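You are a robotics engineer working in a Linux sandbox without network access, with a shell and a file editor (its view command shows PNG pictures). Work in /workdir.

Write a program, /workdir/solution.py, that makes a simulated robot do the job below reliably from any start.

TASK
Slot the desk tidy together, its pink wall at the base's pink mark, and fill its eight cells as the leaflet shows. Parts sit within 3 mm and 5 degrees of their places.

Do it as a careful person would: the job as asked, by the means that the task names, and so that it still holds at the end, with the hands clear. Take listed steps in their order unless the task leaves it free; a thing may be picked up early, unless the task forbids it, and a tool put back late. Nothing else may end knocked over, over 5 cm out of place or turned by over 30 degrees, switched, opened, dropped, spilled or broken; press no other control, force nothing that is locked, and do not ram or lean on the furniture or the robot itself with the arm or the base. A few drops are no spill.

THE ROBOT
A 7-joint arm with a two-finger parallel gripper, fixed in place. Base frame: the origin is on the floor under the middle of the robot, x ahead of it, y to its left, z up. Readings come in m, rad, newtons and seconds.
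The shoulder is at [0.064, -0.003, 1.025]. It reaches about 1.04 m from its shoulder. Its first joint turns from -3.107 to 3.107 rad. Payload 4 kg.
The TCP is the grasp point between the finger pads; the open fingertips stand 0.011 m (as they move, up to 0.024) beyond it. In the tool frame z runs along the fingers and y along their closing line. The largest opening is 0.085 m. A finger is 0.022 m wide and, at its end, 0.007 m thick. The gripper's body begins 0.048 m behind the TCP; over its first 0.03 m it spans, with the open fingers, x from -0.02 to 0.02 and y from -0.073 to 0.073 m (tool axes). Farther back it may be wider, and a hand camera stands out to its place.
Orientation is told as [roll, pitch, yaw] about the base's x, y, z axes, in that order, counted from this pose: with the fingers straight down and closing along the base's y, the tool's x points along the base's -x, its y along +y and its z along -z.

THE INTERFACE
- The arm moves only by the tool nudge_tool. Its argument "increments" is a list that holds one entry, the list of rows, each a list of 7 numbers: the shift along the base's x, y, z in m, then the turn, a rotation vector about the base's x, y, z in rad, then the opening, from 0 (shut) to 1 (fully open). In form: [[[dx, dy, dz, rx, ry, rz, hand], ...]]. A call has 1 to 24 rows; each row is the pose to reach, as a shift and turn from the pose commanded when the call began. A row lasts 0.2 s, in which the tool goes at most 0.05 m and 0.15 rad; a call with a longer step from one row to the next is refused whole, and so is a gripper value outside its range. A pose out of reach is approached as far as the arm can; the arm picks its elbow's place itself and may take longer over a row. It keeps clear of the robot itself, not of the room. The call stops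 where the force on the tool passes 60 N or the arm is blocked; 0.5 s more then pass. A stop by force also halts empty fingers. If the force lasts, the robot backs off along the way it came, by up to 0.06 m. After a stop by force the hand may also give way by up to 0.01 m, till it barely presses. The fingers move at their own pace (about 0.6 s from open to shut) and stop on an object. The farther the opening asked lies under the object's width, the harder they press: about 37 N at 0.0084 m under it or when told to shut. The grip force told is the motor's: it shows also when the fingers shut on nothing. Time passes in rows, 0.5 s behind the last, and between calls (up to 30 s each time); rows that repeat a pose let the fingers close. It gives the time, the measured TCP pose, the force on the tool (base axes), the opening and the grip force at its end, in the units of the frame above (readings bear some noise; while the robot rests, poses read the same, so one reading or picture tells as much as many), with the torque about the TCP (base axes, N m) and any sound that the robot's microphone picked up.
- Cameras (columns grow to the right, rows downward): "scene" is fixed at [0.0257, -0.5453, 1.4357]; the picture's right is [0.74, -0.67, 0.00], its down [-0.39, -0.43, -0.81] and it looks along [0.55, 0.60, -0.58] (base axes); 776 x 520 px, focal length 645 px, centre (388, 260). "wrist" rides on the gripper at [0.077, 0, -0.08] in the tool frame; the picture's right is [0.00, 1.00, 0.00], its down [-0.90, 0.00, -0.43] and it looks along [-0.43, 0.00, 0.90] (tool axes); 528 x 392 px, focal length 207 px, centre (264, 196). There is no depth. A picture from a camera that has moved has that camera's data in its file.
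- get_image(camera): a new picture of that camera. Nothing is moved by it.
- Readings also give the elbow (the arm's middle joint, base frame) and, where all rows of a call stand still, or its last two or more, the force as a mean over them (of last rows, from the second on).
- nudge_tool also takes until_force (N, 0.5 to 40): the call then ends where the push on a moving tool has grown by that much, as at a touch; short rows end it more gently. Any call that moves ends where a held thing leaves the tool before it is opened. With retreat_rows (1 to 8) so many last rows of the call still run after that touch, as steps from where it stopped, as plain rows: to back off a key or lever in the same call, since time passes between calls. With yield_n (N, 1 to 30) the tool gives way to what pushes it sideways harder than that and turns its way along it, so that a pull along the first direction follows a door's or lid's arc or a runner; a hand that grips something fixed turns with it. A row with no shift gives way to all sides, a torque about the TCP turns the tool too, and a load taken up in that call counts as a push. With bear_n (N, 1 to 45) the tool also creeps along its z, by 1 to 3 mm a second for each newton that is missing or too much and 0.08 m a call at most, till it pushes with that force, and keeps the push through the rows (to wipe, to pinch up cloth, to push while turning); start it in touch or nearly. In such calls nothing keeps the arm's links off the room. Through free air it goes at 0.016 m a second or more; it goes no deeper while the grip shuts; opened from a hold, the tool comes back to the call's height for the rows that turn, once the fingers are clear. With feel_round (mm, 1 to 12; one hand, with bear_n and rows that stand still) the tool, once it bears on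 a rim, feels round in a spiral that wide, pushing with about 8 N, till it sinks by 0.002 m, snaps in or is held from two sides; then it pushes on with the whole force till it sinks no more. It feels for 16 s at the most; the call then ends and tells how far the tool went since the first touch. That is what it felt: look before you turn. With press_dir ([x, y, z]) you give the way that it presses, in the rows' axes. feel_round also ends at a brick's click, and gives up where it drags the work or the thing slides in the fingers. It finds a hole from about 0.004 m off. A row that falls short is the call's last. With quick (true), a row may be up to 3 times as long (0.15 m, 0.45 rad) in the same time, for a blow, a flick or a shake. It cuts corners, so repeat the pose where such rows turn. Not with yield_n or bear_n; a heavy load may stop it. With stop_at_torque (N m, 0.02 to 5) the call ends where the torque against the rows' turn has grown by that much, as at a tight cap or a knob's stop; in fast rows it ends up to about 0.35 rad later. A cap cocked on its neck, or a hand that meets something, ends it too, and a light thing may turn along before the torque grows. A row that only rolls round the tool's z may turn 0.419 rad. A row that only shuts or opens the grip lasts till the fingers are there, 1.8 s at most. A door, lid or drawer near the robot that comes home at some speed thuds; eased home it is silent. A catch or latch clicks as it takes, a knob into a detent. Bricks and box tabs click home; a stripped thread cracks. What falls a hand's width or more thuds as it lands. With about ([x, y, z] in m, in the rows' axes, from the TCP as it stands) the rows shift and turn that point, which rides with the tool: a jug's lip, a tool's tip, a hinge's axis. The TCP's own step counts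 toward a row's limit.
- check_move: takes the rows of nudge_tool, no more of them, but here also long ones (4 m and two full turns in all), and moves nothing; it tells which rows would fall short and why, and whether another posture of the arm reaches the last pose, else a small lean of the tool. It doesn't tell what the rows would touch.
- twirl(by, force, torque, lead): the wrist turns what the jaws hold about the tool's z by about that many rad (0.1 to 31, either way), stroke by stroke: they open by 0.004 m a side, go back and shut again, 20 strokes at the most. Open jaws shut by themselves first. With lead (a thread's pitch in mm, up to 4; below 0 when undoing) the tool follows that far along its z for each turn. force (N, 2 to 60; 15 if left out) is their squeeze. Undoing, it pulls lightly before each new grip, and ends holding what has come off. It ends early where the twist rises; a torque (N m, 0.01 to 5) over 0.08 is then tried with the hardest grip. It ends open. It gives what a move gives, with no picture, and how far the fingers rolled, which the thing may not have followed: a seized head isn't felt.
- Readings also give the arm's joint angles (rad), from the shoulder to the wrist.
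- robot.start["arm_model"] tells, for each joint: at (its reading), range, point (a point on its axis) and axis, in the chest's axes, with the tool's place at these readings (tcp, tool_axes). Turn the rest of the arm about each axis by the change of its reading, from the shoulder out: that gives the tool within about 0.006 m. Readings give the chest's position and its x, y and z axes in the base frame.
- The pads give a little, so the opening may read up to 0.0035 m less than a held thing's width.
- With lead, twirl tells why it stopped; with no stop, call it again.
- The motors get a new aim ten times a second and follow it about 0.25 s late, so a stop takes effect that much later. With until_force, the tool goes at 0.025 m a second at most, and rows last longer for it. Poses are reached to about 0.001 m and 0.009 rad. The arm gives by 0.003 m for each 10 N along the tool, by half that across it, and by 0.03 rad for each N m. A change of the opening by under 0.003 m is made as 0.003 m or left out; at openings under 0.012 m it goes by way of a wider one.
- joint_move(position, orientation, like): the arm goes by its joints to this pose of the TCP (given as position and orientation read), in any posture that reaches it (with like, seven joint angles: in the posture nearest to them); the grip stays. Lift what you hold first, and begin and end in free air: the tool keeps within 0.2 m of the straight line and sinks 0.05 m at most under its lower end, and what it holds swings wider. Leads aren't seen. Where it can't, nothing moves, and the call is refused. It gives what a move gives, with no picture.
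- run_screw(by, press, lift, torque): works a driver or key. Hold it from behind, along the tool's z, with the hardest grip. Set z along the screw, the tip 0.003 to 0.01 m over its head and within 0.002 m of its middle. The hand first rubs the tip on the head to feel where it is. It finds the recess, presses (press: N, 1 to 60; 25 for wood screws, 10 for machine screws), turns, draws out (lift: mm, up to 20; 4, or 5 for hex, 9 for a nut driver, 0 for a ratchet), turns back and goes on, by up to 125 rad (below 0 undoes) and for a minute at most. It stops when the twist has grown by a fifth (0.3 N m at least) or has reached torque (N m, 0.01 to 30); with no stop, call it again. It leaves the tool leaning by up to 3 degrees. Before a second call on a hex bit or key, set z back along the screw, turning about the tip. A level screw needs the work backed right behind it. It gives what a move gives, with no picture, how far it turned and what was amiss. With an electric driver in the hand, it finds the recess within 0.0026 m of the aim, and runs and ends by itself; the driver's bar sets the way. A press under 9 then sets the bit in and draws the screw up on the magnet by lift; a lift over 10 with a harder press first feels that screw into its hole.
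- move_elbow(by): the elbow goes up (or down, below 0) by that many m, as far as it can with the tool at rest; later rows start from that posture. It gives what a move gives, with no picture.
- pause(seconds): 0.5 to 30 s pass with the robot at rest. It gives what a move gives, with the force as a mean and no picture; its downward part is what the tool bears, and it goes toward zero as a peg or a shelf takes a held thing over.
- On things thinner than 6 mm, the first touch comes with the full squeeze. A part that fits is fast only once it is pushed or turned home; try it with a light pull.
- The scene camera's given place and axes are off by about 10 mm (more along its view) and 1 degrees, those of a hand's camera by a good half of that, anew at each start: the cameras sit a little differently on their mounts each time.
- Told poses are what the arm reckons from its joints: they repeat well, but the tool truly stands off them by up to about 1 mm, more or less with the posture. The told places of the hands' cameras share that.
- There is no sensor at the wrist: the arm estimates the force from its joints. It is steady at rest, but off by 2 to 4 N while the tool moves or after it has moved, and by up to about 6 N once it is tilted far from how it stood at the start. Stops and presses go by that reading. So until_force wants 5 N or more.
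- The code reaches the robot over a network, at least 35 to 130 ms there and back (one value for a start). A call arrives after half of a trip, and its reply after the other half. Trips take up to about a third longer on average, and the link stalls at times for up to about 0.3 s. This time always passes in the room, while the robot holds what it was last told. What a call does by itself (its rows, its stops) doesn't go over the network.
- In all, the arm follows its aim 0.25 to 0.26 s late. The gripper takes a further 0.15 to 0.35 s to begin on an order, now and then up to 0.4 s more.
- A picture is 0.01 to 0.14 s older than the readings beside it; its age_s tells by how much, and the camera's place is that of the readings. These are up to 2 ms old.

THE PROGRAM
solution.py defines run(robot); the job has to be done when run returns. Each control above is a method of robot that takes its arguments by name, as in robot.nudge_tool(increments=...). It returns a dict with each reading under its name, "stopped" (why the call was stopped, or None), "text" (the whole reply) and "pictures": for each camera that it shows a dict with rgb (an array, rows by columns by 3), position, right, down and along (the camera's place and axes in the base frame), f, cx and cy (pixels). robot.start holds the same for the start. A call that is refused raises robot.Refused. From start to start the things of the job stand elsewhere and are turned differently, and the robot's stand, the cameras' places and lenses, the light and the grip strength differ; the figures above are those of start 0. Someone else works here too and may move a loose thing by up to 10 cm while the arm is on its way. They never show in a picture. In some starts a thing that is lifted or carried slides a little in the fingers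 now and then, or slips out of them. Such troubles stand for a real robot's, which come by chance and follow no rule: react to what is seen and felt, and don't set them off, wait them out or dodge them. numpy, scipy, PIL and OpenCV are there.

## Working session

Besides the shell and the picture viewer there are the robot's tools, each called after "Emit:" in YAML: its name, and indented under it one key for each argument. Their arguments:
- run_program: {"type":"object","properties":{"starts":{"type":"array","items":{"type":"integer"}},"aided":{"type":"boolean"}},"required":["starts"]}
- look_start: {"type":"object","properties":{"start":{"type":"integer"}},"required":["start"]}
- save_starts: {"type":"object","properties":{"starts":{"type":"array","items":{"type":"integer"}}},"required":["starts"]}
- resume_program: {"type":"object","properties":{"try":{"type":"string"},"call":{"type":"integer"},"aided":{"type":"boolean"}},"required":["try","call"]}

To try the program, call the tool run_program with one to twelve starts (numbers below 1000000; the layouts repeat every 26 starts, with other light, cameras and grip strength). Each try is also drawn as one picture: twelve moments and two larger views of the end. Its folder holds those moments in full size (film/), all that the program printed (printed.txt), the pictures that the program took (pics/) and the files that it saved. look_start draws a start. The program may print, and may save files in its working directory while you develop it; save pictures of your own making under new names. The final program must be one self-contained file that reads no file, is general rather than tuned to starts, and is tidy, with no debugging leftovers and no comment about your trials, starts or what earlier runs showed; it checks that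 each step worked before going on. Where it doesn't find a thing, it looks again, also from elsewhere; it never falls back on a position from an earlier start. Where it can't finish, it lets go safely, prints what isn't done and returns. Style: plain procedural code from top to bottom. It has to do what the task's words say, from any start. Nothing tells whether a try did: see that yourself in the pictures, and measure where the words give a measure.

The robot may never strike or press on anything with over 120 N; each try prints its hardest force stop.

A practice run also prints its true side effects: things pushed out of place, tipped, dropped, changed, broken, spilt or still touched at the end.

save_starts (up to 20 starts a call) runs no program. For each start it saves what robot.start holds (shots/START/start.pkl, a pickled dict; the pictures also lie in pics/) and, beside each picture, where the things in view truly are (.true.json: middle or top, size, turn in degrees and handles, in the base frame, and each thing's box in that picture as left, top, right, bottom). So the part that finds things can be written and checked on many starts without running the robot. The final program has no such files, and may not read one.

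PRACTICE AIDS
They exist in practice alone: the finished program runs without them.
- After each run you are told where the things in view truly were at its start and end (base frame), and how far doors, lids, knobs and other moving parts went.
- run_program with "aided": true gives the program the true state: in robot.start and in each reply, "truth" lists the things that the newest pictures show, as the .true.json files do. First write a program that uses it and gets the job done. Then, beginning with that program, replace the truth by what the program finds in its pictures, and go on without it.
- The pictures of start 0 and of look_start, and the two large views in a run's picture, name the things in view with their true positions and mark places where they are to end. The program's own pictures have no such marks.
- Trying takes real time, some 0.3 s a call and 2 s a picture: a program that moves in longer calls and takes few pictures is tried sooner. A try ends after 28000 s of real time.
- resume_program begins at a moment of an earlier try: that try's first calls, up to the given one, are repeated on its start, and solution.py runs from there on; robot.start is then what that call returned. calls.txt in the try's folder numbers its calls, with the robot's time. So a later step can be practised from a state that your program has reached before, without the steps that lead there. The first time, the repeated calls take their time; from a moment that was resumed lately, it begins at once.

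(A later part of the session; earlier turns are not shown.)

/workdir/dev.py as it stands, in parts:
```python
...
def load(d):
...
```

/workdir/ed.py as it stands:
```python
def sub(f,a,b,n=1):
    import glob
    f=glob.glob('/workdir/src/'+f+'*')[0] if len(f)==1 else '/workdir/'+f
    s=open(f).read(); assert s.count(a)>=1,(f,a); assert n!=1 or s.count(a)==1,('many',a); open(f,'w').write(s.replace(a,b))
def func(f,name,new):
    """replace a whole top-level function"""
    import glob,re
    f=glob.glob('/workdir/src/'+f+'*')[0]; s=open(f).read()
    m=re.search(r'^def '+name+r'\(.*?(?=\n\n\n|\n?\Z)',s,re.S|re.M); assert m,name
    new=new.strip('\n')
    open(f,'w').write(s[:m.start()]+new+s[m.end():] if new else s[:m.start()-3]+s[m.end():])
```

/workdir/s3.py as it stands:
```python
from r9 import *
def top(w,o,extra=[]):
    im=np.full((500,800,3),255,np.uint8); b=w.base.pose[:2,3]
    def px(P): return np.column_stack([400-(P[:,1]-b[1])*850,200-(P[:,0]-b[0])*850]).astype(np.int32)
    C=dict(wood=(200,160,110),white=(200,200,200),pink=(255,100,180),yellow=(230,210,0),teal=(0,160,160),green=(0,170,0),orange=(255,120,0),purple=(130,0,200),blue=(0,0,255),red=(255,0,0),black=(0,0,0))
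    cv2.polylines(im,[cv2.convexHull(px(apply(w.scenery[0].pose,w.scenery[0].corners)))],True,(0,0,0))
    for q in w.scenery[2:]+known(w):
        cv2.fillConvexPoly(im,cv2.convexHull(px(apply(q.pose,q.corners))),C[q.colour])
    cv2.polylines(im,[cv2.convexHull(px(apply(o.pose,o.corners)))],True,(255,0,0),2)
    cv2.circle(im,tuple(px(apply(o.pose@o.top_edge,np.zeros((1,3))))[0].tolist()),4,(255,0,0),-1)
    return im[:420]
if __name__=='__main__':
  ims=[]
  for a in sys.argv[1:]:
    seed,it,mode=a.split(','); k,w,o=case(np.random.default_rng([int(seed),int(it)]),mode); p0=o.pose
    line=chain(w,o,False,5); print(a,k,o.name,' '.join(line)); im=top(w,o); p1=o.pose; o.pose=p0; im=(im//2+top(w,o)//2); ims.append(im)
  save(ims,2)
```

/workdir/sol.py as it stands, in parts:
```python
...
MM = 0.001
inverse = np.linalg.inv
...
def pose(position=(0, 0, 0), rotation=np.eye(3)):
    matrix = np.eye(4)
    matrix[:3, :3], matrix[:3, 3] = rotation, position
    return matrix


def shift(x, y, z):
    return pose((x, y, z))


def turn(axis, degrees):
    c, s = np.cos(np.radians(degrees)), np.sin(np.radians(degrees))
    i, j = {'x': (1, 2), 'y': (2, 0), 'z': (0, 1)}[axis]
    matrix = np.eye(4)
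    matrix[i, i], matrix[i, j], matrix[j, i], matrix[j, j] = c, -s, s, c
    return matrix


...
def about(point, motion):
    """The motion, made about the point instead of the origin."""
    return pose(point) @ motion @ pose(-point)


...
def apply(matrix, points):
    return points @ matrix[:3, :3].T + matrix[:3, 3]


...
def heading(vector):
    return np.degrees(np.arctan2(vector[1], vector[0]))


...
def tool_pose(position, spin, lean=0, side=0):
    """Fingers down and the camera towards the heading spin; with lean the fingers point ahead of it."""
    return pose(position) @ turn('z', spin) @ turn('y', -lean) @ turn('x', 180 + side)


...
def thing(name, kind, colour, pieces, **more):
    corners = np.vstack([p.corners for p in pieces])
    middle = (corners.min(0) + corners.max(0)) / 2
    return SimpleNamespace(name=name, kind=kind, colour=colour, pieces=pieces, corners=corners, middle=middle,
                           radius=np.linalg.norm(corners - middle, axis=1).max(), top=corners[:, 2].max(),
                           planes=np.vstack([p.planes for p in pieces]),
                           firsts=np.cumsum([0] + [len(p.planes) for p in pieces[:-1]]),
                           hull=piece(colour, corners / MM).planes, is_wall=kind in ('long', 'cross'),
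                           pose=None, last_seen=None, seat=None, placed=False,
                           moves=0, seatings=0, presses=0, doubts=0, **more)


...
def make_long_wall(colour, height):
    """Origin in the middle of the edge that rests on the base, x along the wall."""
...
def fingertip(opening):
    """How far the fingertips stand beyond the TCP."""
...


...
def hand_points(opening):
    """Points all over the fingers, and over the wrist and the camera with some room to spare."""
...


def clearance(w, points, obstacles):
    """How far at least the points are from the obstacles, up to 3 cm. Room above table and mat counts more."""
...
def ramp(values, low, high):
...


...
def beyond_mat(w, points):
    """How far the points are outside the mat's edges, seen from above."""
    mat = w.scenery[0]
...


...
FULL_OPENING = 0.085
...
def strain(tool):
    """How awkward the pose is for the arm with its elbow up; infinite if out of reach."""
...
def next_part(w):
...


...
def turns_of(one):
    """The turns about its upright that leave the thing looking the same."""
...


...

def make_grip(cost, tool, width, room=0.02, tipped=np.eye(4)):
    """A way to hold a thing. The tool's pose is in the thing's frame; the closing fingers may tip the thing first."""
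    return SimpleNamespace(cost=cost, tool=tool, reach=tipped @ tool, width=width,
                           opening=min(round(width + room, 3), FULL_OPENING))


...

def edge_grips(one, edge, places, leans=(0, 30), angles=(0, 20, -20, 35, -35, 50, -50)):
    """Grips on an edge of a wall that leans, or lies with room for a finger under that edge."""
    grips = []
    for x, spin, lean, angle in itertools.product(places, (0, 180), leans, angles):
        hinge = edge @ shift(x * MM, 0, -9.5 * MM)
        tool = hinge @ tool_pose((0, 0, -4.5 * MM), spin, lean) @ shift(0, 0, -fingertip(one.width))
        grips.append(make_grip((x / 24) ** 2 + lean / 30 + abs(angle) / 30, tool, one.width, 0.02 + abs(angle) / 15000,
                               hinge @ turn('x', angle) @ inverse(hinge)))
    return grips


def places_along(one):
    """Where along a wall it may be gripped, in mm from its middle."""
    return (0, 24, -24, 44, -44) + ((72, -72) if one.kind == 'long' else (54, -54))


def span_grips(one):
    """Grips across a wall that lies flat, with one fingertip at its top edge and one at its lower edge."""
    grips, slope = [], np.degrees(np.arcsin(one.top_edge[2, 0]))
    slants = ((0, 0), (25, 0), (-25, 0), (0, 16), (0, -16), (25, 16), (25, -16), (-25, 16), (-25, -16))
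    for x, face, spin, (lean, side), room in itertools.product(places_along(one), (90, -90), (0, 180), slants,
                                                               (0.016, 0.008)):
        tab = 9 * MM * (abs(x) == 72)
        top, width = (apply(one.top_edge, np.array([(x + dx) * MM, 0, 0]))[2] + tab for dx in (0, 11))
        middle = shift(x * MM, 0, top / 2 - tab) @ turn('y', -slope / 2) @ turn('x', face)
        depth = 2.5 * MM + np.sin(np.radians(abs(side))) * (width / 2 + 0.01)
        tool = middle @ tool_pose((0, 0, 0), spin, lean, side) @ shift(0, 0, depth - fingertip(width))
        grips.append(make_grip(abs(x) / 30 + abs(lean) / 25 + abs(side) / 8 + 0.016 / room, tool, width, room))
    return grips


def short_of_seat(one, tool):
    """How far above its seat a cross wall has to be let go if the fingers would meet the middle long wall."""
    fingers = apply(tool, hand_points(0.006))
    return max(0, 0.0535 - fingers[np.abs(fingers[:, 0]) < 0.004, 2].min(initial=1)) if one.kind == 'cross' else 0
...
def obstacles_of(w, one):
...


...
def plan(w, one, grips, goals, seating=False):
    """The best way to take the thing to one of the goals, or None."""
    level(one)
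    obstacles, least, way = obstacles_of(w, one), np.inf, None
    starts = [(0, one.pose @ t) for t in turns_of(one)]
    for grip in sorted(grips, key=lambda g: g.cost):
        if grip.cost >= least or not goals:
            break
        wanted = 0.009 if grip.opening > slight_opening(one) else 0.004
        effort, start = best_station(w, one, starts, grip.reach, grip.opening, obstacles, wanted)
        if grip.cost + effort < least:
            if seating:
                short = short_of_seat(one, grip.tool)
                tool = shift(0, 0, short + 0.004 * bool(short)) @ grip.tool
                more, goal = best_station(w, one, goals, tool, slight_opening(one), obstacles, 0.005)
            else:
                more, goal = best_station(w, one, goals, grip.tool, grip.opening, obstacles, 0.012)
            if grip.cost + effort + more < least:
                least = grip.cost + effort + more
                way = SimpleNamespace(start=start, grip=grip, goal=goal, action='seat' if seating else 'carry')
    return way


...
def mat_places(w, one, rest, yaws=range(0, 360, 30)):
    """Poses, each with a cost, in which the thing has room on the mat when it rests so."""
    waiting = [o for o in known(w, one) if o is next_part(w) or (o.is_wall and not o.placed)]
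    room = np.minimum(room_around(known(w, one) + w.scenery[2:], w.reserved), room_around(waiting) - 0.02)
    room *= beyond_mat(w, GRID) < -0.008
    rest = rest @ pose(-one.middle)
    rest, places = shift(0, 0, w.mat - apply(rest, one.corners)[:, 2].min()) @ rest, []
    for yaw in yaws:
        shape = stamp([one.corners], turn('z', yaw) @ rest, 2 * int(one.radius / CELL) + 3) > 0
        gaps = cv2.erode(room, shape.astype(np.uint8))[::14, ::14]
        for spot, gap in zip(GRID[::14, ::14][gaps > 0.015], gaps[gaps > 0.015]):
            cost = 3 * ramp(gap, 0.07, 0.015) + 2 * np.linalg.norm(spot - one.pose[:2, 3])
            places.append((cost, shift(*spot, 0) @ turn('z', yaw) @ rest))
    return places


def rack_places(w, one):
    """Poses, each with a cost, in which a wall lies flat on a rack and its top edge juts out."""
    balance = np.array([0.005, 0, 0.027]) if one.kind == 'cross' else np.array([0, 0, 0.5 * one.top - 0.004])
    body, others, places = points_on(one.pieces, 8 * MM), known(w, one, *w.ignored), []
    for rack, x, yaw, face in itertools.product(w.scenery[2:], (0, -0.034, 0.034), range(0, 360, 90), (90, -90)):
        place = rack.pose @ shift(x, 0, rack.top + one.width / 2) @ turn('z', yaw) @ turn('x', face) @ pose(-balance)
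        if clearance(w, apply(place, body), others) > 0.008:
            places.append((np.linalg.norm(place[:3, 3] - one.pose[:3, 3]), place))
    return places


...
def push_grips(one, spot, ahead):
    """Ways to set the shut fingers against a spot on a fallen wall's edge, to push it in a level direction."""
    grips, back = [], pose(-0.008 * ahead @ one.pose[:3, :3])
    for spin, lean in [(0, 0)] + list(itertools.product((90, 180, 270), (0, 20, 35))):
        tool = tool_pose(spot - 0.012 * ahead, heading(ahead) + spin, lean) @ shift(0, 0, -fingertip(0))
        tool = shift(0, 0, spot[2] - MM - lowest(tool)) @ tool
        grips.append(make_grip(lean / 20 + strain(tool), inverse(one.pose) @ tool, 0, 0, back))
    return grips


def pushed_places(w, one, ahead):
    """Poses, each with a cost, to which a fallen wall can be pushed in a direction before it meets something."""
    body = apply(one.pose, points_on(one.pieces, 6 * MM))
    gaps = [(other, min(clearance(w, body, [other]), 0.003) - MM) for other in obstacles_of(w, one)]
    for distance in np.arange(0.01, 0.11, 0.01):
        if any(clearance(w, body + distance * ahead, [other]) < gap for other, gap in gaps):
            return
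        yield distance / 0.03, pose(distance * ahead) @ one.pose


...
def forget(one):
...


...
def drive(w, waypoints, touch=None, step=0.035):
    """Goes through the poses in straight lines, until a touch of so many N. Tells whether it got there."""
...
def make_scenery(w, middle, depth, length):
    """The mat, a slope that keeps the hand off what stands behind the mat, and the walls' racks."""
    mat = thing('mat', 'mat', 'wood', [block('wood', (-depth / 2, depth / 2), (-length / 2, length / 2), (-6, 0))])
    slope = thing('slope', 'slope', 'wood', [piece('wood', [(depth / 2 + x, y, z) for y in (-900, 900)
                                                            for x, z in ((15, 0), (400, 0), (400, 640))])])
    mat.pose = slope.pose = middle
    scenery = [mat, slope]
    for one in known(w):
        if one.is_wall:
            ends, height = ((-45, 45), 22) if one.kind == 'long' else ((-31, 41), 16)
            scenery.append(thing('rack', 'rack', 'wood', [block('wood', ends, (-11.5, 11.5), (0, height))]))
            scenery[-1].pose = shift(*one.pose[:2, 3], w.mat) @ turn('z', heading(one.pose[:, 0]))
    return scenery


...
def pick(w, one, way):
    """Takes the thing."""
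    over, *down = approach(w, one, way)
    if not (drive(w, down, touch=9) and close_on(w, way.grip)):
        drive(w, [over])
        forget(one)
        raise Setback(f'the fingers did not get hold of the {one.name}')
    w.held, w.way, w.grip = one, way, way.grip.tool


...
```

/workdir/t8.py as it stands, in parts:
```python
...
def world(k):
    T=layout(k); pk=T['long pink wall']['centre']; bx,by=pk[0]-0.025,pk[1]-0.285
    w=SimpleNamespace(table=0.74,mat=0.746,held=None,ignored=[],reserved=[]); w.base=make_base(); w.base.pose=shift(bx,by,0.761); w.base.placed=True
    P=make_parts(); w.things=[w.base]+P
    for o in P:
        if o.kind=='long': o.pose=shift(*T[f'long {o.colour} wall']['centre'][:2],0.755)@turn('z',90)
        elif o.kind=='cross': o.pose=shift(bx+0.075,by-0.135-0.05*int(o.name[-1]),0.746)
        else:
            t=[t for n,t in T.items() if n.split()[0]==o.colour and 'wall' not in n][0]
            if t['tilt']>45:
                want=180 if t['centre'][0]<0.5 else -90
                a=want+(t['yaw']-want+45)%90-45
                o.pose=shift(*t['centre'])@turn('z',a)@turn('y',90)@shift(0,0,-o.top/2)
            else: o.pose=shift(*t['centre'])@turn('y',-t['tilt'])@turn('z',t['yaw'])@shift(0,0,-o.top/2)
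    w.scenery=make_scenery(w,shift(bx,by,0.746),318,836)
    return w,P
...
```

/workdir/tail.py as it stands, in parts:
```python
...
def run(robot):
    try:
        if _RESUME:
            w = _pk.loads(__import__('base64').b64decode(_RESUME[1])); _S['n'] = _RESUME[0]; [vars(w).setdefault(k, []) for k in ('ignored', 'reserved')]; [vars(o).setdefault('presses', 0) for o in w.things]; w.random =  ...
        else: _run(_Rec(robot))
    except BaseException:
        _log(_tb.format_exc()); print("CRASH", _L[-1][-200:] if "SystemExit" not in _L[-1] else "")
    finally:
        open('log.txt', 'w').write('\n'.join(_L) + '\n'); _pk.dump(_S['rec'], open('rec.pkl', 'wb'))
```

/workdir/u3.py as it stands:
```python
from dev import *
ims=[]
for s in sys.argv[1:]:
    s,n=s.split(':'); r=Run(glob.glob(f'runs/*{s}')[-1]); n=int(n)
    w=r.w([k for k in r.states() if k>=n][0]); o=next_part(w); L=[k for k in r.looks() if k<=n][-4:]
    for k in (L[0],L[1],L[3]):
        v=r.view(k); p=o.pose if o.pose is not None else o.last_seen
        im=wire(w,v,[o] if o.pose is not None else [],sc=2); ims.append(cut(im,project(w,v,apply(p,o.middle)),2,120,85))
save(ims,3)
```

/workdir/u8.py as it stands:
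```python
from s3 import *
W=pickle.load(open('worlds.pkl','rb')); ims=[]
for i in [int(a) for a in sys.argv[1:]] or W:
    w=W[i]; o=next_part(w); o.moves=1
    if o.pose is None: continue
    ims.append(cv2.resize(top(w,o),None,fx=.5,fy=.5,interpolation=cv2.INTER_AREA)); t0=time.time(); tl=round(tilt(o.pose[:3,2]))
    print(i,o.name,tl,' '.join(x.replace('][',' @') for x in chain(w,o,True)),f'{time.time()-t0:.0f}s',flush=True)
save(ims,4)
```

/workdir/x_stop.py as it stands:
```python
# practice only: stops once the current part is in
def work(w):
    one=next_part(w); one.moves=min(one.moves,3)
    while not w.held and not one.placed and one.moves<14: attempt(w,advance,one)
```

```bash
cd /workdir && python st.py 036 | grep -vE "search|hunt|slipped|grip False 0.01|no room" | cut -c1-180 | awk '!/located/ || c[$0]++<1' | head -150
```

```text
## runs/036_start406
yellow wall |  57 LETGO yellow wall 22 25
yellow wall |  73 located yellow wall [583.4 148.7 791. ]
teal wall |  104 LETGO teal wall 6 25
teal wall |  120 located teal wall [700.6 386.7 770.7]
teal wall |  120 pick teal wall at [673.2 387.5 770.7] grip [ 72. -13.1 27.5] lean 90 spin 88 open 0.085 ('carry', [660.0, 388.0, 781.0], 106) handtilt 
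teal wall |  142 located teal wall [659.1 362. 771.1]
teal wall |  142 pick teal wall at [659.1 389.5 771.2] grip [ 0. 0. 74.4] lean 0 spin 0 open 0.029 ('carry', [710.0, 134.0, 755.0], 0) handtilt 40
teal wall |  151 grip False 0.0 32.0
teal wall |  153 SETBACK the fingers did not get hold of the teal wall
teal wall |  166 located teal wall [660.5 381.8 770.9]
teal wall |  166 pick teal wall at [660.5 409.3 770.9] grip [ 0. 0. 74.4] lean 0 spin 0 open 0.029 ('carry', [710.0, 134.0, 755.0], 0) handtilt 40
teal wall |  175 grip False 0.0 31.8
teal wall |  177 SETBACK the fingers did not get hold of the teal wall
teal wall |  190 located teal wall [662.7 391.1 770.9]
teal wall |  190 pick teal wall at [662.5 418.6 770.9] grip [ 24. -15.6 32. ] lean 90 spin 0 open 0.08 ('carry', [660.0, 389.0, 771.0], 90) handtilt 0
teal wall |  211 located teal wall [657.9 393.7 770.8]
teal wall |  211 pick teal wall at [659.3 421.2 770.8] grip [-72. 0. 74.4] lean 0 spin -3 open 0.029 ('carry', [542.0, 498.0, 755.0], 0) handtilt 40
teal wall |  220 grip False 0.0 32.2
teal wall |  222 SETBACK the fingers did not get hold of the teal wall
teal wall |  235 located teal wall [662.4 403.7 770.9]
teal wall |  235 pick teal wall at [665.8 430.9 770.9] grip [ 44. -15.6 32. ] lean 90 spin -7 open 0.08 ('carry', [660.0, 389.0, 771.0], 90) handtilt 0
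teal wall |  257 located teal wall [660.8 360.8 771. ]
teal wall |  257 pick teal wall at [661. 388.3 771. ] grip [ 0. 0. 74.4] lean 0 spin -1 open 0.029 ('carry', [710.0, 134.0, 755.0], 0) handtilt 40
teal wall |  270 held 0.46 [ 2.1 -0. -8.7 0. -0.2 -0. ]
teal wall |  286 located teal wall [741.8 130.9 749.4]
teal wall |  286 pick teal wall at [714.3 131. 749.4] grip [-120. -25.7 23.7] lean 110 spin 0 open 0 ('push', [714.0, 41.0, 749.0], 90) handtilt 20
teal wall |  304 located teal wall [741.2 46.4 749.1]
teal wall |  304 pick teal wall at [713.7 46.4 749. ] grip [ -0. -23.4 -12. ] lean 90 spin 90 open 0 ('push', [744.0, 46.0, 749.0], 90) handtilt 0
teal wall |  323 located teal wall [764.1 46.7 748.9]
teal wall |  323 pick teal wall at [736.6 45.6 748.9] grip [ 0. -23.3 -12. ] lean 90 spin 92 open 0 ('push', [757.0, 46.0, 749.0], 90) handtilt 0
teal wall |  342 located teal wall [777.9 47.5 748.9]
teal wall |  355 located teal wall [777.8 47.4 748.7]
teal wall |  368 located teal wall [777.9 47.7 748.9]
teal wall |  381 located teal wall [777.9 47.4 749. ]
teal wall |  394 located teal wall [777.8 47.6 748.9]
   end  397 refind [ 0.5 0.1 -0. 0.1]
## runs/036_start408
teal wall |  79 LETGO teal wall 15 25
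teal wall |  95 located teal wall [619.8 271.1 791.8]
cross wall 3 |  172 LETGO cross wall 3 18 21
cross wall 3 |  188 located cross wall 3 [545.6 -46.1 760. ]
cross wall 3 |  188 pick cross wall 3 at [545.6 -14.4 749.4] grip [-2.5 0. 62.1] lean 14 spin -13 open 0.029 ('carry', [458.0, -230.0, 747.0], 0) handtilt 
cross wall 3 |  201 held 0.21 [ 1. 0. 0. -0. -0. -0.]
cross wall 4 |  236 LETGO cross wall 4 10 30
cross wall 4 |  252 located cross wall 4 [ 596.1 -183.8 780.2]
   end  301 refind [-0.1 -0.2 0. 0. ]
## runs/036_start409
yellow wall |  56 LETGO yellow wall 6 25
yellow wall |  72 located yellow wall [687.4 317.8 772.6]
yellow wall |  72 pick purple tube at [609.5 317.1 745.3] grip [ 0. 0. 91.2] lean 0 spin 31 open 0.056 ('carry', [514.0, 386.0, 747.0], 0) handtilt 0
yellow wall |  85 pick yellow wall at [665.9 318.2 772.6] grip [-40.6 7.3 23.7] lean 106 spin 93 open 0.068 ('carry', [682.0, 379.0, 781.0], 106) handtilt
yellow wall |  108 located yellow wall [665.7 381.5 772.8]
yellow wall |  108 pick yellow wall at [687.1 383.6 772.9] grip [44. 0. 62.4] lean 0 spin 96 open 0.029 ('carry', [486.0, 50.0, 756.0], 0) handtilt 40
yellow wall |  117 grip False 0.0097 36.7
yellow wall |  128 loose yellow wall 0.89 [-6.5 0.3 0.1 0. -0. -0. ]
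cross wall 5 |  273 LETGO cross wall 5 26 28
cross wall 5 |  289 located cross wall 5 [576.3 -39.3 803.8]
cross wall 5 |  289 pick cross wall 5 at [581.2 -6.2 804.6] grip [-2.5 0. 62.1] lean 14 spin -18 open 0.029 ('carry', [486.0, 106.0, 747.0], 0) handtilt 46
   end  332 refind [ 0.3 -0.3 0. 0. ]
## runs/036_start410
pink wall |  44 located pink wall [594.3 286.3 770.4]
pink wall |  44 pick yellow wall at [610.4 295.7 754.9] grip [72. 0. 62.4] lean 0 spin 90 open 0.026 ('carry', [682.0, 22.0, 755.0], 0) handtilt 0
pink wall |  53 LETGO yellow wall 26 29
pink wall |  69 located yellow wall [689. 69.6 749.2]
pink wall |  69 pick pink wall at [598.6 286.1 785.3] grip [ 24. -0. -10.4] lean 180 spin 88 open 0.027 ('carry', [412.0, 78.0, 779.0], 142) handtilt 4
pink wall |  90 located pink wall [417.1 77.2 749.9]
pink wall |  90 pick yellow pot at [517.7 323.9 744.6] grip [ 0. 0. 63.2] lean 0 spin 34 open 0.056 ('carry', [430.0, 274.0, 746.0], 0) handtilt 0
pink wall |  103 pick pink wall at [432.6 77.3 750. ] grip [-0. 20.2 20. ] lean 90 spin 90 open 0.056 ('carry', [576.0, 329.0, 771.0], 90) handtilt 0
pink wall |  111 LETGO pink wall 6 25
pink wall |  125 located pink wall [414.1 75.6 749.8]
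pink wall |  125 pick pink wall at [429.6 75.8 749.9] grip [ 0. -20.2 20. ] lean 90 spin 91 open 0.056 ('carry', [576.0, 329.0, 771.0], 90) handtilt 0
pink wall |  148 located pink wall [561.1 328.4 771.4]
pink wall |  148 pick pink wall at [576.6 328.3 771.4] grip [ 0. 0. 50.4] lean 0 spin 90 open 0.029 ('carry', [402.0, 78.0, 755.0], 0) handtilt 40
pink wall |  161 held 0.54 [ 0.2 0. -5.3 0. -0.2 -0. ]
yellow wall |  201 located yellow wall [689. 69.2 749.4]
yellow wall |  201 pick yellow wall at [667.5 69.5 749.4] grip [120.1 -23.3 26. ] lean 90 spin -91 open 0 ('push', [668.0, 99.0, 749.0], 90) handtilt 0
yellow wall |  207 loose yellow wall 0.17 [0.1 0. 0.3 0. 0.3 0.1]
yellow wall |  207 SETBACK the yellow wall is not where it was
yellow wall |  220 located yellow wall [689.2 69.4 749.4]
yellow wall |  220 pick yellow wall at [667.7 69.7 749.3] grip [ -0. -23.4 -11.9] lean 90 spin 89 open 0 ('push', [698.0, 69.0, 749.0], 90) handtilt 0
yellow wall |  239 located yellow wall [717.4 71.2 747.3]
yellow wall |  252 located yellow wall [717.5 71.2 746.7]
yellow wall |  265 located yellow wall [717.6 71.3 747.1]
yellow wall |  278 located yellow wall [717.6 71.2 747.1]
yellow wall |  291 located yellow wall [717.3 71.3 746.4]
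yellow wall |  304 located yellow wall [717.4 71.3 746.9]
yellow wall |  317 located yellow wall [717.1 71.3 746.2]
yellow wall |  330 located yellow wall [717.3 71.2 746.5]
yellow wall |  343 located yellow wall [717.4 71.2 746.8]
yellow wall |  356 located yellow wall [717.5 71.3 746.8]
yellow wall |  369 located yellow wall [717.4 71.2 746.5]
yellow wall |  382 located yellow wall [717.4 71.3 746.7]
yellow wall |  395 located yellow wall [717.4 71.3 746.4]
   end  398 refind [-0.2 0.6 -0. -0.2]
## runs/036_start411
pink wall |  34 LETGO pink wall 23 25
pink wall |  50 located pink wall [574.2 79.9 765.3]
pink wall |  50 pick yellow pot at [621.6 274.1 745.5] grip [ 0. 0. 63.2] lean 0 spin 26 open 0.056 ('carry', [514.0, 442.0, 747.0], 0) handtilt 0
pink wall |  63 pick pink wall at [589.7 79.9 765.4] grip [ 0. -20.2 20. ] lean 90 spin 90 open 0.056 ('carry', [676.0, 346.0, 772.0], 90) handtilt 0
pink wall |  86 located pink wall [660.6 345.9 772.4]
pink wall |  86 pick purple tube at [601.1 422.2 745.3] grip [ 0. 0. 91.2] lean 0 spin 36 open 0.056 ('carry', [514.0, -202.0, 747.0], 0) handtilt 0
pink wall |  100 pick pink wall at [676.1 345.9 772.4] grip [ 0. 0. 50.4] lean 0 spin 90 open 0.029 ('carry', [486.0, 78.0, 756.0], 0) handtilt 40
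pink wall |  113 held 0.5 [ 0.5 0. -4.3 0. -0.2 0. ]
cross wall 2 |  218 LETGO cross wall 2 10 27
cross wall 2 |  234 located cross wall 2 [ 704.6 -128.1 766.7]
cross wall 2 |  234 pick cross wall 2 at [ 704.9 -161.6 766.7] grip [40.2 0. 72.8] lean 14 spin 15 open 0.029 ('carry', [486.0, 134.0, 747.0], 0) handtilt 
cross wall 2 |  260 held 0.83 [-1.1 -0. -6.1 -0. 2.2 0. ]
cross wall 2 |  274 misfit cross wall 2 2.48 [ 0.2 0.3 12.4 0.2 0.2 -0.1]
cross wall 4 |  305 LETGO cross wall 4 15 30
cross wall 4 |  321 located cross wall 4 [ 683.6 -174.2 766.3]
cross wall 4 |  321 pick cross wall 4 at [ 683.9 -140.7 766.3] grip [-25.8 0. 56.3] lean 14 spin -15 open 0.029 ('carry', [486.0, 134.0, 747.0], 0) handtil
cross wall 4 |  334 grip False 0.0 18.7
cross wall 4 |  337 SETBACK the fingers did not get hold of the cross wall 4
cross wall 4 |  350 located cross wall 4 [ 673.1 -187. 767. ]
cross wall 4 |  350 pick cross wall 4 at [ 672.6 -153.5 767. ] grip [-25.8 0. 56.3] lean 14 spin -13 open 0.029 ('carry', [486.0, 134.0, 747.0], 0) handtil
cross wall 4 |  359 grip False 0.0092 26.0
cross wall 4 |  371 loose cross wall 4 0.29 [24.3 7.9 -0.4 0.3 -2.3 4.9]
cross wall 4 |  371 SETBACK the cross wall 4 is not where it was
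cross wall 4 |  384 located cross wall 4 [505. 144.4 750.1]
cross wall 4 |  384 pick cross wall 4 at [471.8 140.4 750.2] grip [ 0. 17.8 26. ] lean 90 spin 90 open 0.071 ('carry', [705.0, 337.0, 784.0], 106) handtilt
cross wall 4 |  406 located cross wall 4 [706.2 305.1 773. ]
cross wall 4 |  406 pick cross wall 4 at [706.2 338.6 773.1] grip [-2.5 0. 62.1] lean 14 spin -14 open 0.029 ('carry', [710.0, 246.0, 747.0], 0) handtilt 4
cross wall 4 |  445 located cross wall 4 [713.3 246.2 781.1]
cross wall 4 |  453 LETGO cross wall 4 10 18
cross wall 4 |  469 located cross wall 4 [698.9 270.6 762.1]
cross wall 4 |  469 pick cross wall 4 at [699.9 239.3 750.3] grip [-71.9 -21.9 27. ] lean 69 spin 2 open 0 ('push', [740.0, 240.0, 750.0], 69) handtilt 0
cross wall 4 |  487 located cross wall 4 [709. 269.4 751.3]
cross wall 4 |  487 pick cross wall 4 at [707.4 236. 750.7] grip [-54. -20. 19.5] lean 90 spin 4 open 0.05 ('carry', [702.0, -180.0, 778.0], 106) handtilt 
cross wall 4 |  511 located cross wall 4 [ 667.4 -179.7 763.4]
cross wall 4 |  511 pick cross wall 4 at [ 698.3 -180.5 776.4] grip [-24. -18.9 23.1] lean 90 spin -84 open 0.065 ('carry', [665.0, 337.0, 784.0], 106) han
cross wall 4 |  535 located cross wall 4 [665.5 304.8 772.9]
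cross wall 4 |  535 pick cross wall 4 at [665.7 338.3 773. ] grip [-2.5 -0. 62.1] lean 14 spin 14 open 0.029 ('carry', [486.0, 134.0, 747.0], 0) handtilt 4
   end  602 refind [-0. 0.1 0. 0.1]
## runs/036_start412
cross wall 1 |  102 LETGO cross wall 1 15 21
cross wall 1 |  118 located cross wall 1 [528. -17.9 848.3]
cross wall 3 |  185 located cross wall 3 [ 614.4 -249.3 783.2]
cross wall 3 |  185 pick cross wall 3 at [ 613.2 -223. 762.6] grip [-54. 20. 19.5] lean 90 spin -5 open 0.058 ('carry', [655.0, 337.0, 784.0], 106) handtil
cross wall 3 |  194 LETGO cross wall 3 32 40
cross wall 3 |  210 located cross wall 3 [639.8 157.7 786.9]
cross wall 3 |  210 pick cross wall 3 at [638.5 191.2 786.7] grip [-13.6 0. 56. ] lean 44 spin -32 open 0.029 ('carry', [682.0, 162.0, 746.0], 0) handtilt 
cross wall 3 |  224 held 0.01 [-0. 0. -0. -0. 0. 0.]
cross wall 3 |  224 SETBACK the cross wall 3 has shifted in the fingers
cross wall 3 |  227 ASIDE
cross wall 3 |  242 located cross wall 3 [681.7 175.2 780.1]
cross wall 4 |  273 LETGO cross wall 4 11 30
cross wall 4 |  289 located cross wall 4 [ 606.2 -274.3 766.6]
cross wall 4 |  289 pick cross wall 4 at [ 606.5 -240.8 766.6] grip [ 0. 17.8 26. ] lean 90 spin -7 open 0.071 ('carry', [605.0, 337.0, 784.0], 106) handti
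cross wall 4 |  311 located cross wall 4 [606.3 305. 773. ]
```

```bash
cd /workdir && python u3.py 036_start406:286 036_start406:342 036_start410:201 036_start410:239
```

```text
(no output)
```

View /workdir/v/m.png

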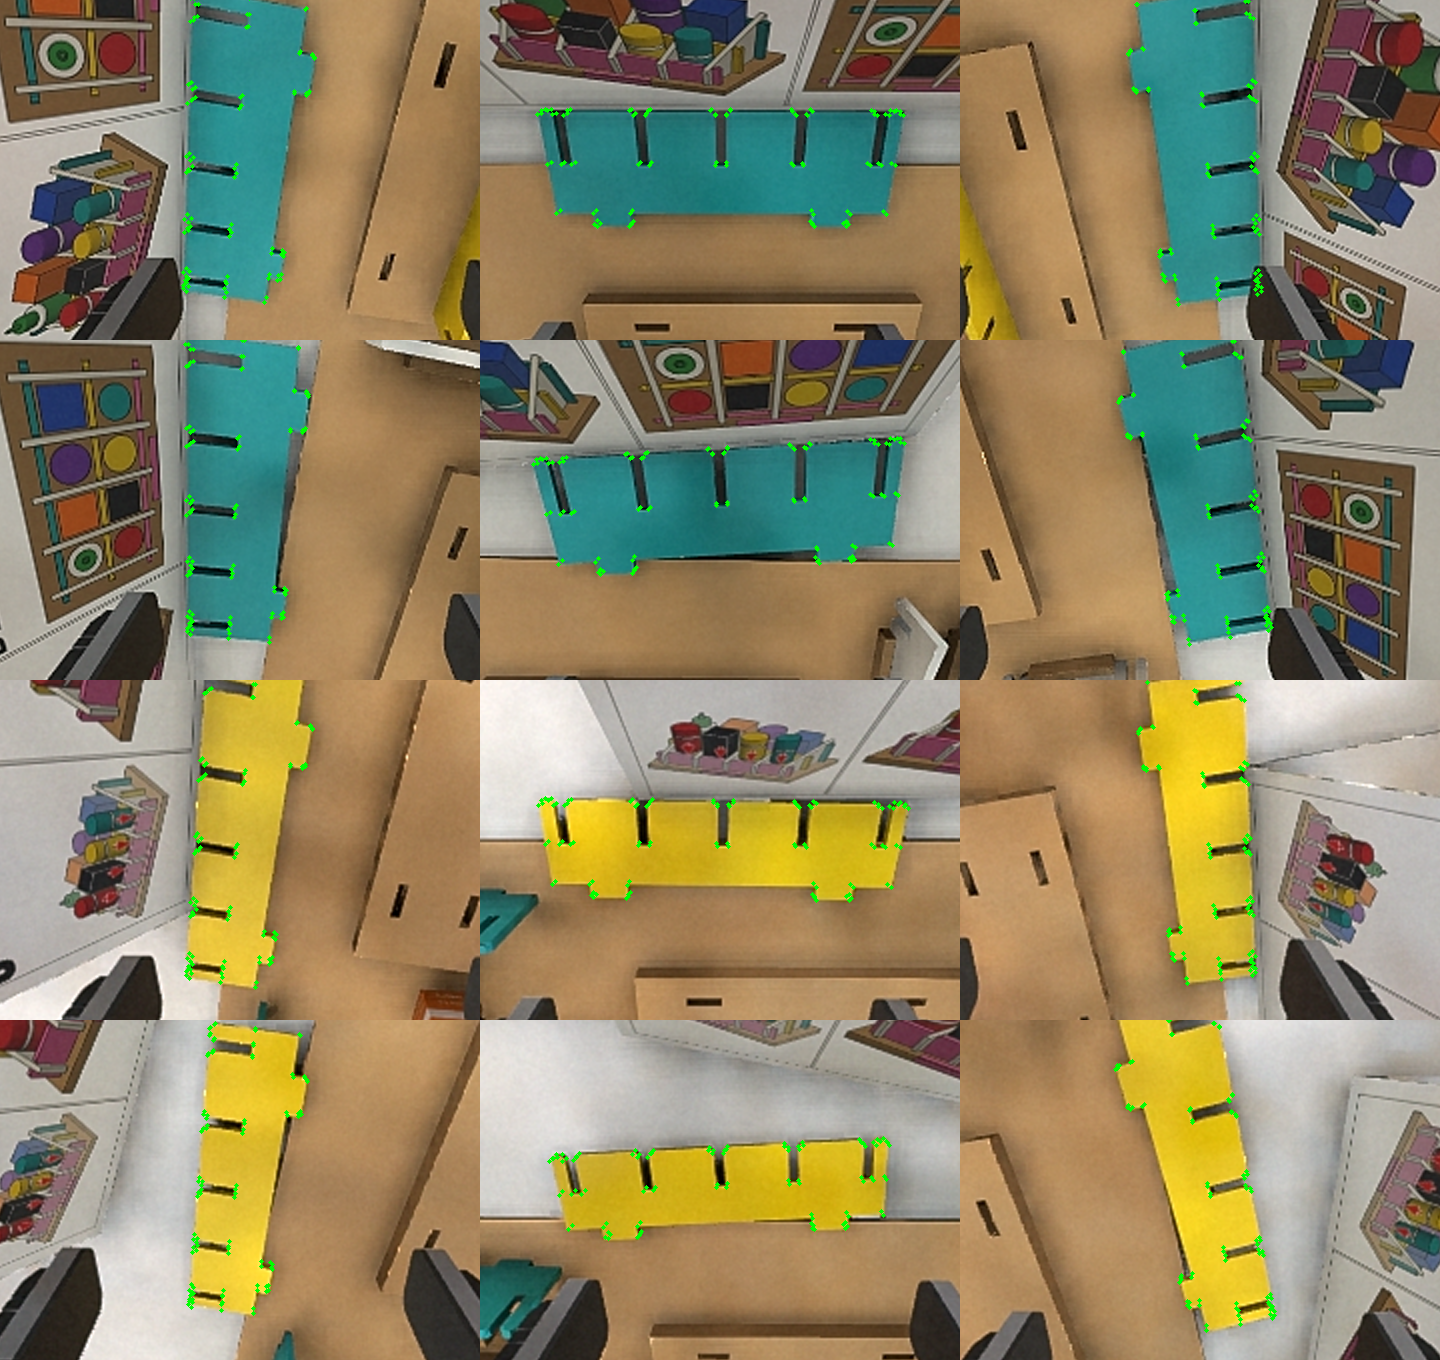

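```bash
cd /workdir && python - <<'E'
from ed import *
func('c','make_grip','''
def make_grip(cost, tool, width, room=0.02, reach=None):
    """A way to hold a thing. The tool's poses, as it holds and as it reaches for it, are in the thing's frame."""
    return SimpleNamespace(cost=cost, tool=tool, reach=tool if reach is None else reach, width=width,
                           opening=min(round(width + room, 3), FULL_OPENING))
''')
func('c','edge_grips','''
def edge_grips(one, edge, places, leans=(0, 30), angles=(0, 20, -20, 35, -35, 50, -50)):
    """Grips on an edge of a wall that leans, or lies with room for a finger under that edge.

    If the fingers come at an angle, one of them meets the edge first and tips the wall towards the other.
    """
    grips = []
    for angle, depth in itertools.product(angles, (14, 10)):
        side, slant, gap = np.sign(angle), np.radians(abs(angle)), 10 - 0.14 * abs(angle)
        opening = gap + (6 + gap + depth * np.sin(slant)) / np.cos(slant) + abs(angle) / 12
        tipped = about(np.array([0, -3 * side, 0]) * MM, turn('x', angle)) @ shift(0, side * (opening / 2 - 3 - gap) * MM, 0)
        for x, spin, lean in itertools.product(places, (0, 180), leans):
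            tool = tool_pose((x * MM, 0, -depth * MM), spin, lean) @ shift(0, 0, -fingertip(one.width))
            grips.append(make_grip((x / 24) ** 2 + lean / 30 + abs(angle) / 30 + (14 - depth), edge @ tool, one.width,
                                   (opening - 6) * MM, edge @ tipped @ tool))
    return grips
''')
func('c','span_grips','''
def span_grips(one):
    """Grips on a wall that lies flat, with the fingertips at its top and lower edges, or at the sides of a tab."""
    spans, slope = [], np.degrees(np.arcsin(one.top_edge[2, 0]))
    for x in places_along(one):
        tab = 9 * MM * (abs(x) == 72)
        top, width = (apply(one.top_edge, np.array([(x + dx) * MM, 0, 0]))[2] + tab for dx in (0, 11))
        spans.append((abs(x) / 30, shift(x * MM, 0, top / 2 - tab) @ turn('y', -slope / 2), width))
        if tab:
            spans.append((5, shift(x * MM, 0, -12.5 * MM) @ turn('y', 90), 24 * MM))
    grips, slants = [], itertools.product((0, 25, -25), (0, 16, -16))
    for (cost, middle, width), face, spin, (lean, side), room in itertools.product(spans, (90, -90), (0, 180), slants,
                                                                                   (0.016, 0.008)):
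        depth = 2.5 * MM + np.sin(np.radians(abs(side))) * (width / 2 + 0.01)
        tool = middle @ turn('x', face) @ tool_pose((0, 0, 0), spin, lean, side) @ shift(0, 0, depth - fingertip(width))
        grips.append(make_grip(cost + abs(lean) / 25 + abs(side) / 8 + 0.016 / room, tool, width, room))
    return grips
''')
sub('c',"grips, back = [], pose(-0.008 * ahead @ one.pose[:3, :3])","grips, local = [], inverse(one.pose)")
sub('c',"make_grip(lean / 20 + strain(tool), inverse(one.pose) @ tool, 0, 0, back)","make_grip(lean / 20 + strain(tool), local @ tool, 0, 0, local @ pose(-0.008 * ahead) @ tool)")
sub('e',"for x, z in ((15, 0), (400, 0), (400, 640))","for x, z in ((-45, -100), (400, -100), (400, 640))")
E
cat > v2.py <<'E'
from s3 import *
o=make_long_wall('teal',64); o.pose=turn('x',90)   # wall flat: z of wall -> -y
for g in edge_grips(o,o.top_edge,[0],[0],(0,20,35,50,-50))[::2]:
    H=apply(g.reach,hand_points(g.opening)); tips=[apply(g.reach,np.array([0,s*g.opening/2,fingertip(g.opening)]))-(0,0,o.top) for s in (-1,1)]
    print(round(g.cost,1),g.opening,np.array(tips)[:,1:].ravel()*1000,'clear',round(clearance(SimpleNamespace(table=-1),apply(o.pose,H),[o])*1000,1),'finger extent',H[H[:,2]>o.top-0.03][:,1].min()*1000//1 if 0 else '',np.round([H[:,1].min()*1000,H[:,1].max()*1000]))
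E
python v2.py
```

```text
0.0 0.026 [ 13.  -13.6 -13.  -13.6] clear 10.0 finger extent  [-64.  64.]
4.0 0.026 [ 13.   -9.6 -13.   -9.6] clear 10.0 finger extent  [-64.  64.]
0.7 0.028 [ 21.15  -5.53  -5.16 -15.11] clear 2.2 finger extent  [-168.   36.]
4.7 0.027 [ 18.66  -2.26  -6.72 -11.5 ] clear 3.7 finger extent  [-170.   34.]
1.2 0.031 [ 25.95   4.13   0.56 -13.65] clear -2.4 finger extent  [-240.   34.]
5.2 0.029 [ 21.78   5.9   -1.97 -10.74] clear -1.0 finger extent  [-244.   29.]
1.7 0.038 [ 29.03  18.72   4.6  -10.39] clear -3.0 finger extent  [-297.   34.]
5.7 0.033 [23.24 17.2   2.02 -8.08] clear -2.3 finger extent  [-301.   28.]
1.7 0.038 [ -4.6  -10.39 -29.03  18.72] clear -3.0 finger extent  [-34. 297.]
5.7 0.033 [ -2.02  -8.08 -23.24  17.2 ] clear -2.3 finger extent  [-28. 301.]
```

```bash
cd /workdir && python - <<'E'
from ed import *
sub('c',"        tipped = about(np.array([0, -3 * side, 0]) * MM, turn('x', angle)) @ shift(0, side * (opening / 2 - 3 - gap) * MM, 0)\n",
"        tipped = shift(0, 3 * side * MM, 0) @ turn('x', angle) @ shift(0, side * (gap - opening / 2) * MM, 0)\n")
E
python v2.py; python u8.py 8 14 16 31 33 36 38 45 46 47
```

```text
0.0 0.026 [ 13.  -13.6 -13.  -13.6] clear 10.0 finger extent  [-64.  64.]
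4.0 0.026 [ 13.   -9.6 -13.   -9.6] clear 10.0 finger extent  [-64.  64.]
0.7 0.028 [ 14.37 -10.19 -11.95 -19.77] clear 6.1 finger extent  [-175.   29.]
4.7 0.027 [ 13.24  -6.42 -12.14 -15.65] clear 6.4 finger extent  [-176.   29.]
1.2 0.031 [ 14.61  -8.01 -10.78 -25.79] clear 3.8 finger extent  [-252.   22.]
5.2 0.029 [ 12.74  -4.64 -11.02 -21.27] clear 3.9 finger extent  [-253.   20.]
1.7 0.038 [ 14.55  -5.68  -9.87 -34.79] clear 2.9 finger extent  [-311.   19.]
5.7 0.033 [ 11.83  -3.55  -9.39 -28.83] clear 3.0 finger extent  [-313.   16.]
1.7 0.038 [  9.87 -34.79 -14.55  -5.68] clear 2.9 finger extent  [-19. 311.]
5.7 0.033 [  9.39 -28.83 -11.83  -3.55] clear 3.0 finger extent  [-16. 313.]
8 teal wall 90 orange>s>[-3,9,L12 o56 s66/60 c30/30.0 @-0.04, 0.37] teal w>l>[72,36,L90 o85 s91/0 c12/19.5 @0.03, 0.28] teal w>s>[-0,-10,L0 o38 s0/90 c9/30.0 @-0.13, 0.03] teal w[0,3,L0 o26 s90/90 c30/23.5] 5s
14 pink wall 142 pink w>t>[72,59,L180 o26 s90/90 c17/30.0 @-0.14, 0.03] pink w>l>[0,20,L90 o56 s-90/90 c8/12.7 @0.04, 0.32] pink w>s>[44,-10,L0 o38 s90/90 c14/27.5 @-0.13, 0.0] pink w[0,3,L0 o26 s90/90 c30/13.0] 4s
16 teal wall 90 teal w>s>[72,-10,L0 o38 s90/0 c13/30.0 @-0.02, 0.4] teal w[0,3,L0 o26 s0/90 c30/23.5] 0s
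31 cross wall 3 54 black >s>[0,9,L0 o56 s11/-30 c30/30.0 @-0.12, -0.18] X>l>[-54,48,L90 o58 s-5/-7 c4/8.8 @0.07, 0.28] X>s>[21,-1,L14 o38 s-14/0 c12/27.7 @0.07, 0.19] X[6,7,L0 o26 s0/0 c28/-2.5] 5s
33 cross wall 3 90 X>s>[-55,18,L14 o38 s-14/-60 c4/24.0 @-0.07, -0.35] X[6,7,L0 o26 s-60/1 c25/-2.5] 0s
36 teal wall 90 purple>s>[0,9,L0 o56 s35/-30 c30/30.0 @-0.13, -0.32] teal w>l>[72,76,L90 o40 s-0/90 c3/27.0 @0.03, 0.28] teal w>s>[-0,-10,L0 o38 s0/90 c13/29.6 @0.15, 0.05] teal w[0,3,L0 o26 s90/90 c27/23.5] 4s
38 cross wall 4 90 X>s>[-56,14,L14 o33 s15/90 c8/30.0 @-0.15, 0.03] X[6,7,L0 o26 s90/-0 c30/-2.5] 0s
45 cross wall 1 54 X>P>[72,20,L54 o0 s-88/-88 c12/10.1 @0.04, -0.18] X>s>[-45,16,L14 o38 s-9/90 c6/12.4 @0.15, -0.04] X[6,7,L0 o26 s90/-0 c22/-2.5] 6s
46 cross wall 1 54 X>P>[72,20,L54 o0 s-88/-88 c12/10.1 @0.04, -0.18] X>s>[-45,16,L14 o38 s-9/90 c6/12.4 @0.15, -0.04] X[6,7,L0 o26 s90/-0 c22/-2.5] 6s
47 cross wall 1 54 X>s>[21,-1,L14 o38 s-9/90 c5/20.9 @0.15, -0.04] X[6,7,L0 o26 s90/-0 c22/-2.5] 0s
```

```bash
cd /workdir && python - <<'E'
from ed import *
sub('c',"places.append((np.linalg.norm(place[:3, 3] - one.pose[:3, 3]), place))","places.append((np.linalg.norm(place[:3, 3] - one.pose[:3, 3]) + 4 * (rack.top < 0.02), place))")
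sub('c',"cost = 3 * ramp(gap, 0.07, 0.015) + 2 * np.linalg.norm(spot - one.pose[:2, 3])","cost = 3 * ramp(gap, 0.07, 0.015) + 2 * np.linalg.norm(spot - one.pose[:2, 3])\n            cost += 3 * ramp(spot[0] - w.scenery[0].pose[0, 3], 0.05, 0.12)")
sub('c','''"""Poses, each with a cost, in which the thing has room on the mat when it rests so."""''','''"""Poses, each with a cost, in which the thing has room on the mat when it rests so. The far strip is cramped."""''')
sub('c','''    for grip in sorted(grips, key=lambda g: g.cost):
''','''    for grip in grips:
        grip.cost += 2 * one.misses * w.random.random()
    for grip in sorted(grips, key=lambda g: g.cost):
''')
sub('c','''"""The best way to take the thing to one of the goals, or None."""''','''"""The best way to take the thing to one of the goals, or None. After grips that missed, others get a chance."""''')
sub('a',"moves=0, seatings=0,","moves=0, misses=0, seatings=0,")
sub('f',"""        drive(w, [over])
        forget(one)
""","""        one.misses += 1
        drive(w, [over])
        forget(one)
""")
sub('c',"""        if any(clearance(w, body + distance * ahead, [other]) < gap for other, gap in gaps):
""","""        pushed = body + distance * ahead
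        if beyond_mat(w, pushed).max() > max(beyond_mat(w, body).max(), 0) + MM or any(
                clearance(w, pushed, [other]) < gap for other, gap in gaps):
""")
sub('c',"can be pushed in a direction before it meets something.","can be pushed on the mat before it meets something.")
sub('tail.py',"[vars(o).setdefault('presses', 0) for o in w.things]","[vars(o).setdefault(k, 0) for o in w.things for k in ('presses', 'misses')]")
sub('t8.py',"ignored=[],reserved=[])","ignored=[],reserved=[],random=np.random.default_rng(0))")
sub('x_stop.py',"one.moves<14","one.moves<20")
E
python - <<'E'
import sys; sys.path.insert(0,'/workdir')
from dev import *
W=pickle.load(open('worlds.pkl','rb'))
for i,(d,n) in enumerate([('036_start406',142),('036_start406',286),('036_start410',201),('036_start411',321),('036_start411',469),('036_start412',185),('036_start410',44),('034_start311',171),('034_start311',134)]):
    W[100+i]=pickle.load(open(f'runs/{d}/w{n}.pkl','rb'))
for w in W.values():
    [vars(o).setdefault('misses',0) for o in w.things]; w.scenery[1] = make_scenery(w, w.scenery[0].pose, *(2000 * w.scenery[0].corners.max(0)[:2]))[1]
pickle.dump(W,open('worlds.pkl','wb'))
E
python u8.py 100 101 102 103 104 105 106 107 108
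```

```text
100 teal wall 90 teal w>s>[0,-10,L0 o38 s-0/0 c13/30.0 @-0.04, 0.39] teal w[0,3,L0 o26 s0/90 c28/23.5] 1s
101 teal wall 90 FAIL teal wall 15s
102 yellow wall 90 FAIL yellow wall 13s
103 cross wall 4 90 X>s>[-27,7,L14 o33 s-15/90 c8/30.0 @-0.15, 0.07] X[6,7,L0 o26 s90/0 c28/-2.5] 0s
104 cross wall 4 69 X>s>[-46,12,L14 o33 s14/90 c3/30.0 @-0.15, 0.07] X[6,7,L0 o26 s90/-0 c28/-2.5] 1s
105 cross wall 3 52 X>l>[-54,48,L90 o58 s-5/-7 c5/8.9 @0.12, 0.28] X>s>[-3,5,L14 o38 s-14/0 c4/21.9 @0.04, 0.38] X[6,7,L0 o26 s0/0 c25/-2.5] 2s
106 pink wall 164 yellow>s>[-44,-14,L0 o26 s90/90 c3/30.0 @-0.13, 0.07] yellow>s>[0,9,L0 o56 s34/30 c20/21.4 @-0.11, 0.26] pink w>l>[-72,62,L115 o40 s-2/0 c20/26.5 @0.04, 0.32] pink w>s>[-0,-10,L0 o38 s90/30 c7/30.0 @-0.05, 0.35] pink w[0,3,L0 o26 s30/90 c30/13.0] 7s
107 cross wall 1 90 X>s>[-55,18,L14 o38 s0/0 c3/22.4 @0.04, 0.19] X[6,7,L0 o26 s0/-0 c28/-2.5] 0s
108 cross wall 1 69 green >s>[0,39,L0 o56 s-30/30 c22/29.5 @-0.07, 0.21] X>s>[-56,14,L14 o33 s-180/-90 c5/20.8 @-0.13, -0.07] X[6,7,L0 o26 s90/-0 c30/-2.5] 2s
```

```bash
cd /workdir && cat > v3.py <<'E'
from s3 import *
W=pickle.load(open('worlds.pkl','rb'))
for i in map(int,sys.argv[1:]):
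    w=W[i]; o=next_part(w); obs=obstacles_of(w,o); print(i,w.scenery[0].pose[:2,3],w.scenery[0].corners.max(0),apply(o.pose,o.corners).max(0))
    R=[]
    for g in span_grips(o):
        if g.width>0.03: continue
        for t in turns_of(o):
            p=o.pose@t@g.reach
            if abs(p[2,1])>=0.8 or p[2,2]>=-0.45: continue
            H=apply(p,hand_points(g.opening)); c=[(round(clearance(w,H,[q])*1000,1),q.name) for q in obs]
            R.append((min(c),strain(p),np.round(p[:3,3]*1000),np.round(p[:3,2],2),round(heading(p[:3,0])),round(g.opening*1000),round(g.cost,1)))
    for r in sorted(R,key=lambda r:-r[0][0])[:10]: print('  ',float(r[0][0]),r[0][1],*r[1:])
E
python v3.py 101 102
```

```text
101 [0.58 0.11] [0.16 0.42 0.  ] [0.78 0.24 0.75]
   6.3 mat inf [702.  59. 771.] [ 0. -0. -1.] 180 40 6.0
   6.3 mat inf [702.  59. 771.] [ 0. -0. -1.] 180 40 6.0
   5.9 mat inf [702. 203. 771.] [ 0. -0. -1.] 180 40 6.0
   5.9 mat inf [702. 203. 771.] [ 0. -0. -1.] 180 40 6.0
   4.1 mat inf [702.  59. 771.] [ 0. -0. -1.] 180 32 7.0
   4.1 mat inf [702.  59. 771.] [ 0. -0. -1.] 180 32 7.0
   3.7 mat inf [702. 203. 771.] [ 0. -0. -1.] 180 32 7.0
   3.7 mat inf [702. 203. 771.] [ 0. -0. -1.] 180 32 7.0
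   -0.0 slope 0.0013188075358844227 [702.  59. 771.] [ 0. -0. -1.] 0 40 6.0
   -0.0 slope 0.0013188075358844227 [702.  59. 771.] [ 0. -0. -1.] 0 32 7.0
102 [0.54 0.01] [0.16 0.42 0.  ] [0.72 0.18 0.75]
   6.2 mat inf [654.  -2. 771.] [ 0. -0. -1.] 179 40 6.0
   6.2 mat inf [654.  -2. 771.] [ 0. -0. -1.] 179 40 6.0
   4.0 mat inf [654.  -2. 771.] [ 0. -0. -1.] 179 32 7.0
   4.0 mat inf [654.  -2. 771.] [ 0. -0. -1.] 179 32 7.0
   -0.8 slope 1.4434452348142768e-05 [654.  -2. 771.] [ 0. -0. -1.] -1 40 6.0
   -0.8 slope 1.4434452348142768e-05 [654.  -2. 771.] [ 0. -0. -1.] -1 32 7.0
   -0.8 slope 1.4434452348144027e-05 [654.  -2. 771.] [ 0. -0. -1.] -1 40 6.0
   -0.8 slope 1.4434452348144027e-05 [654.  -2. 771.] [ 0. -0. -1.] -1 32 7.0
   -2.2 teal wall inf [656. 142. 771.] [ 0. -0. -1.] 179 32 7.0
   -2.2 teal wall inf [656. 142. 771.] [ 0. -0. -1.] 179 32 7.0
```

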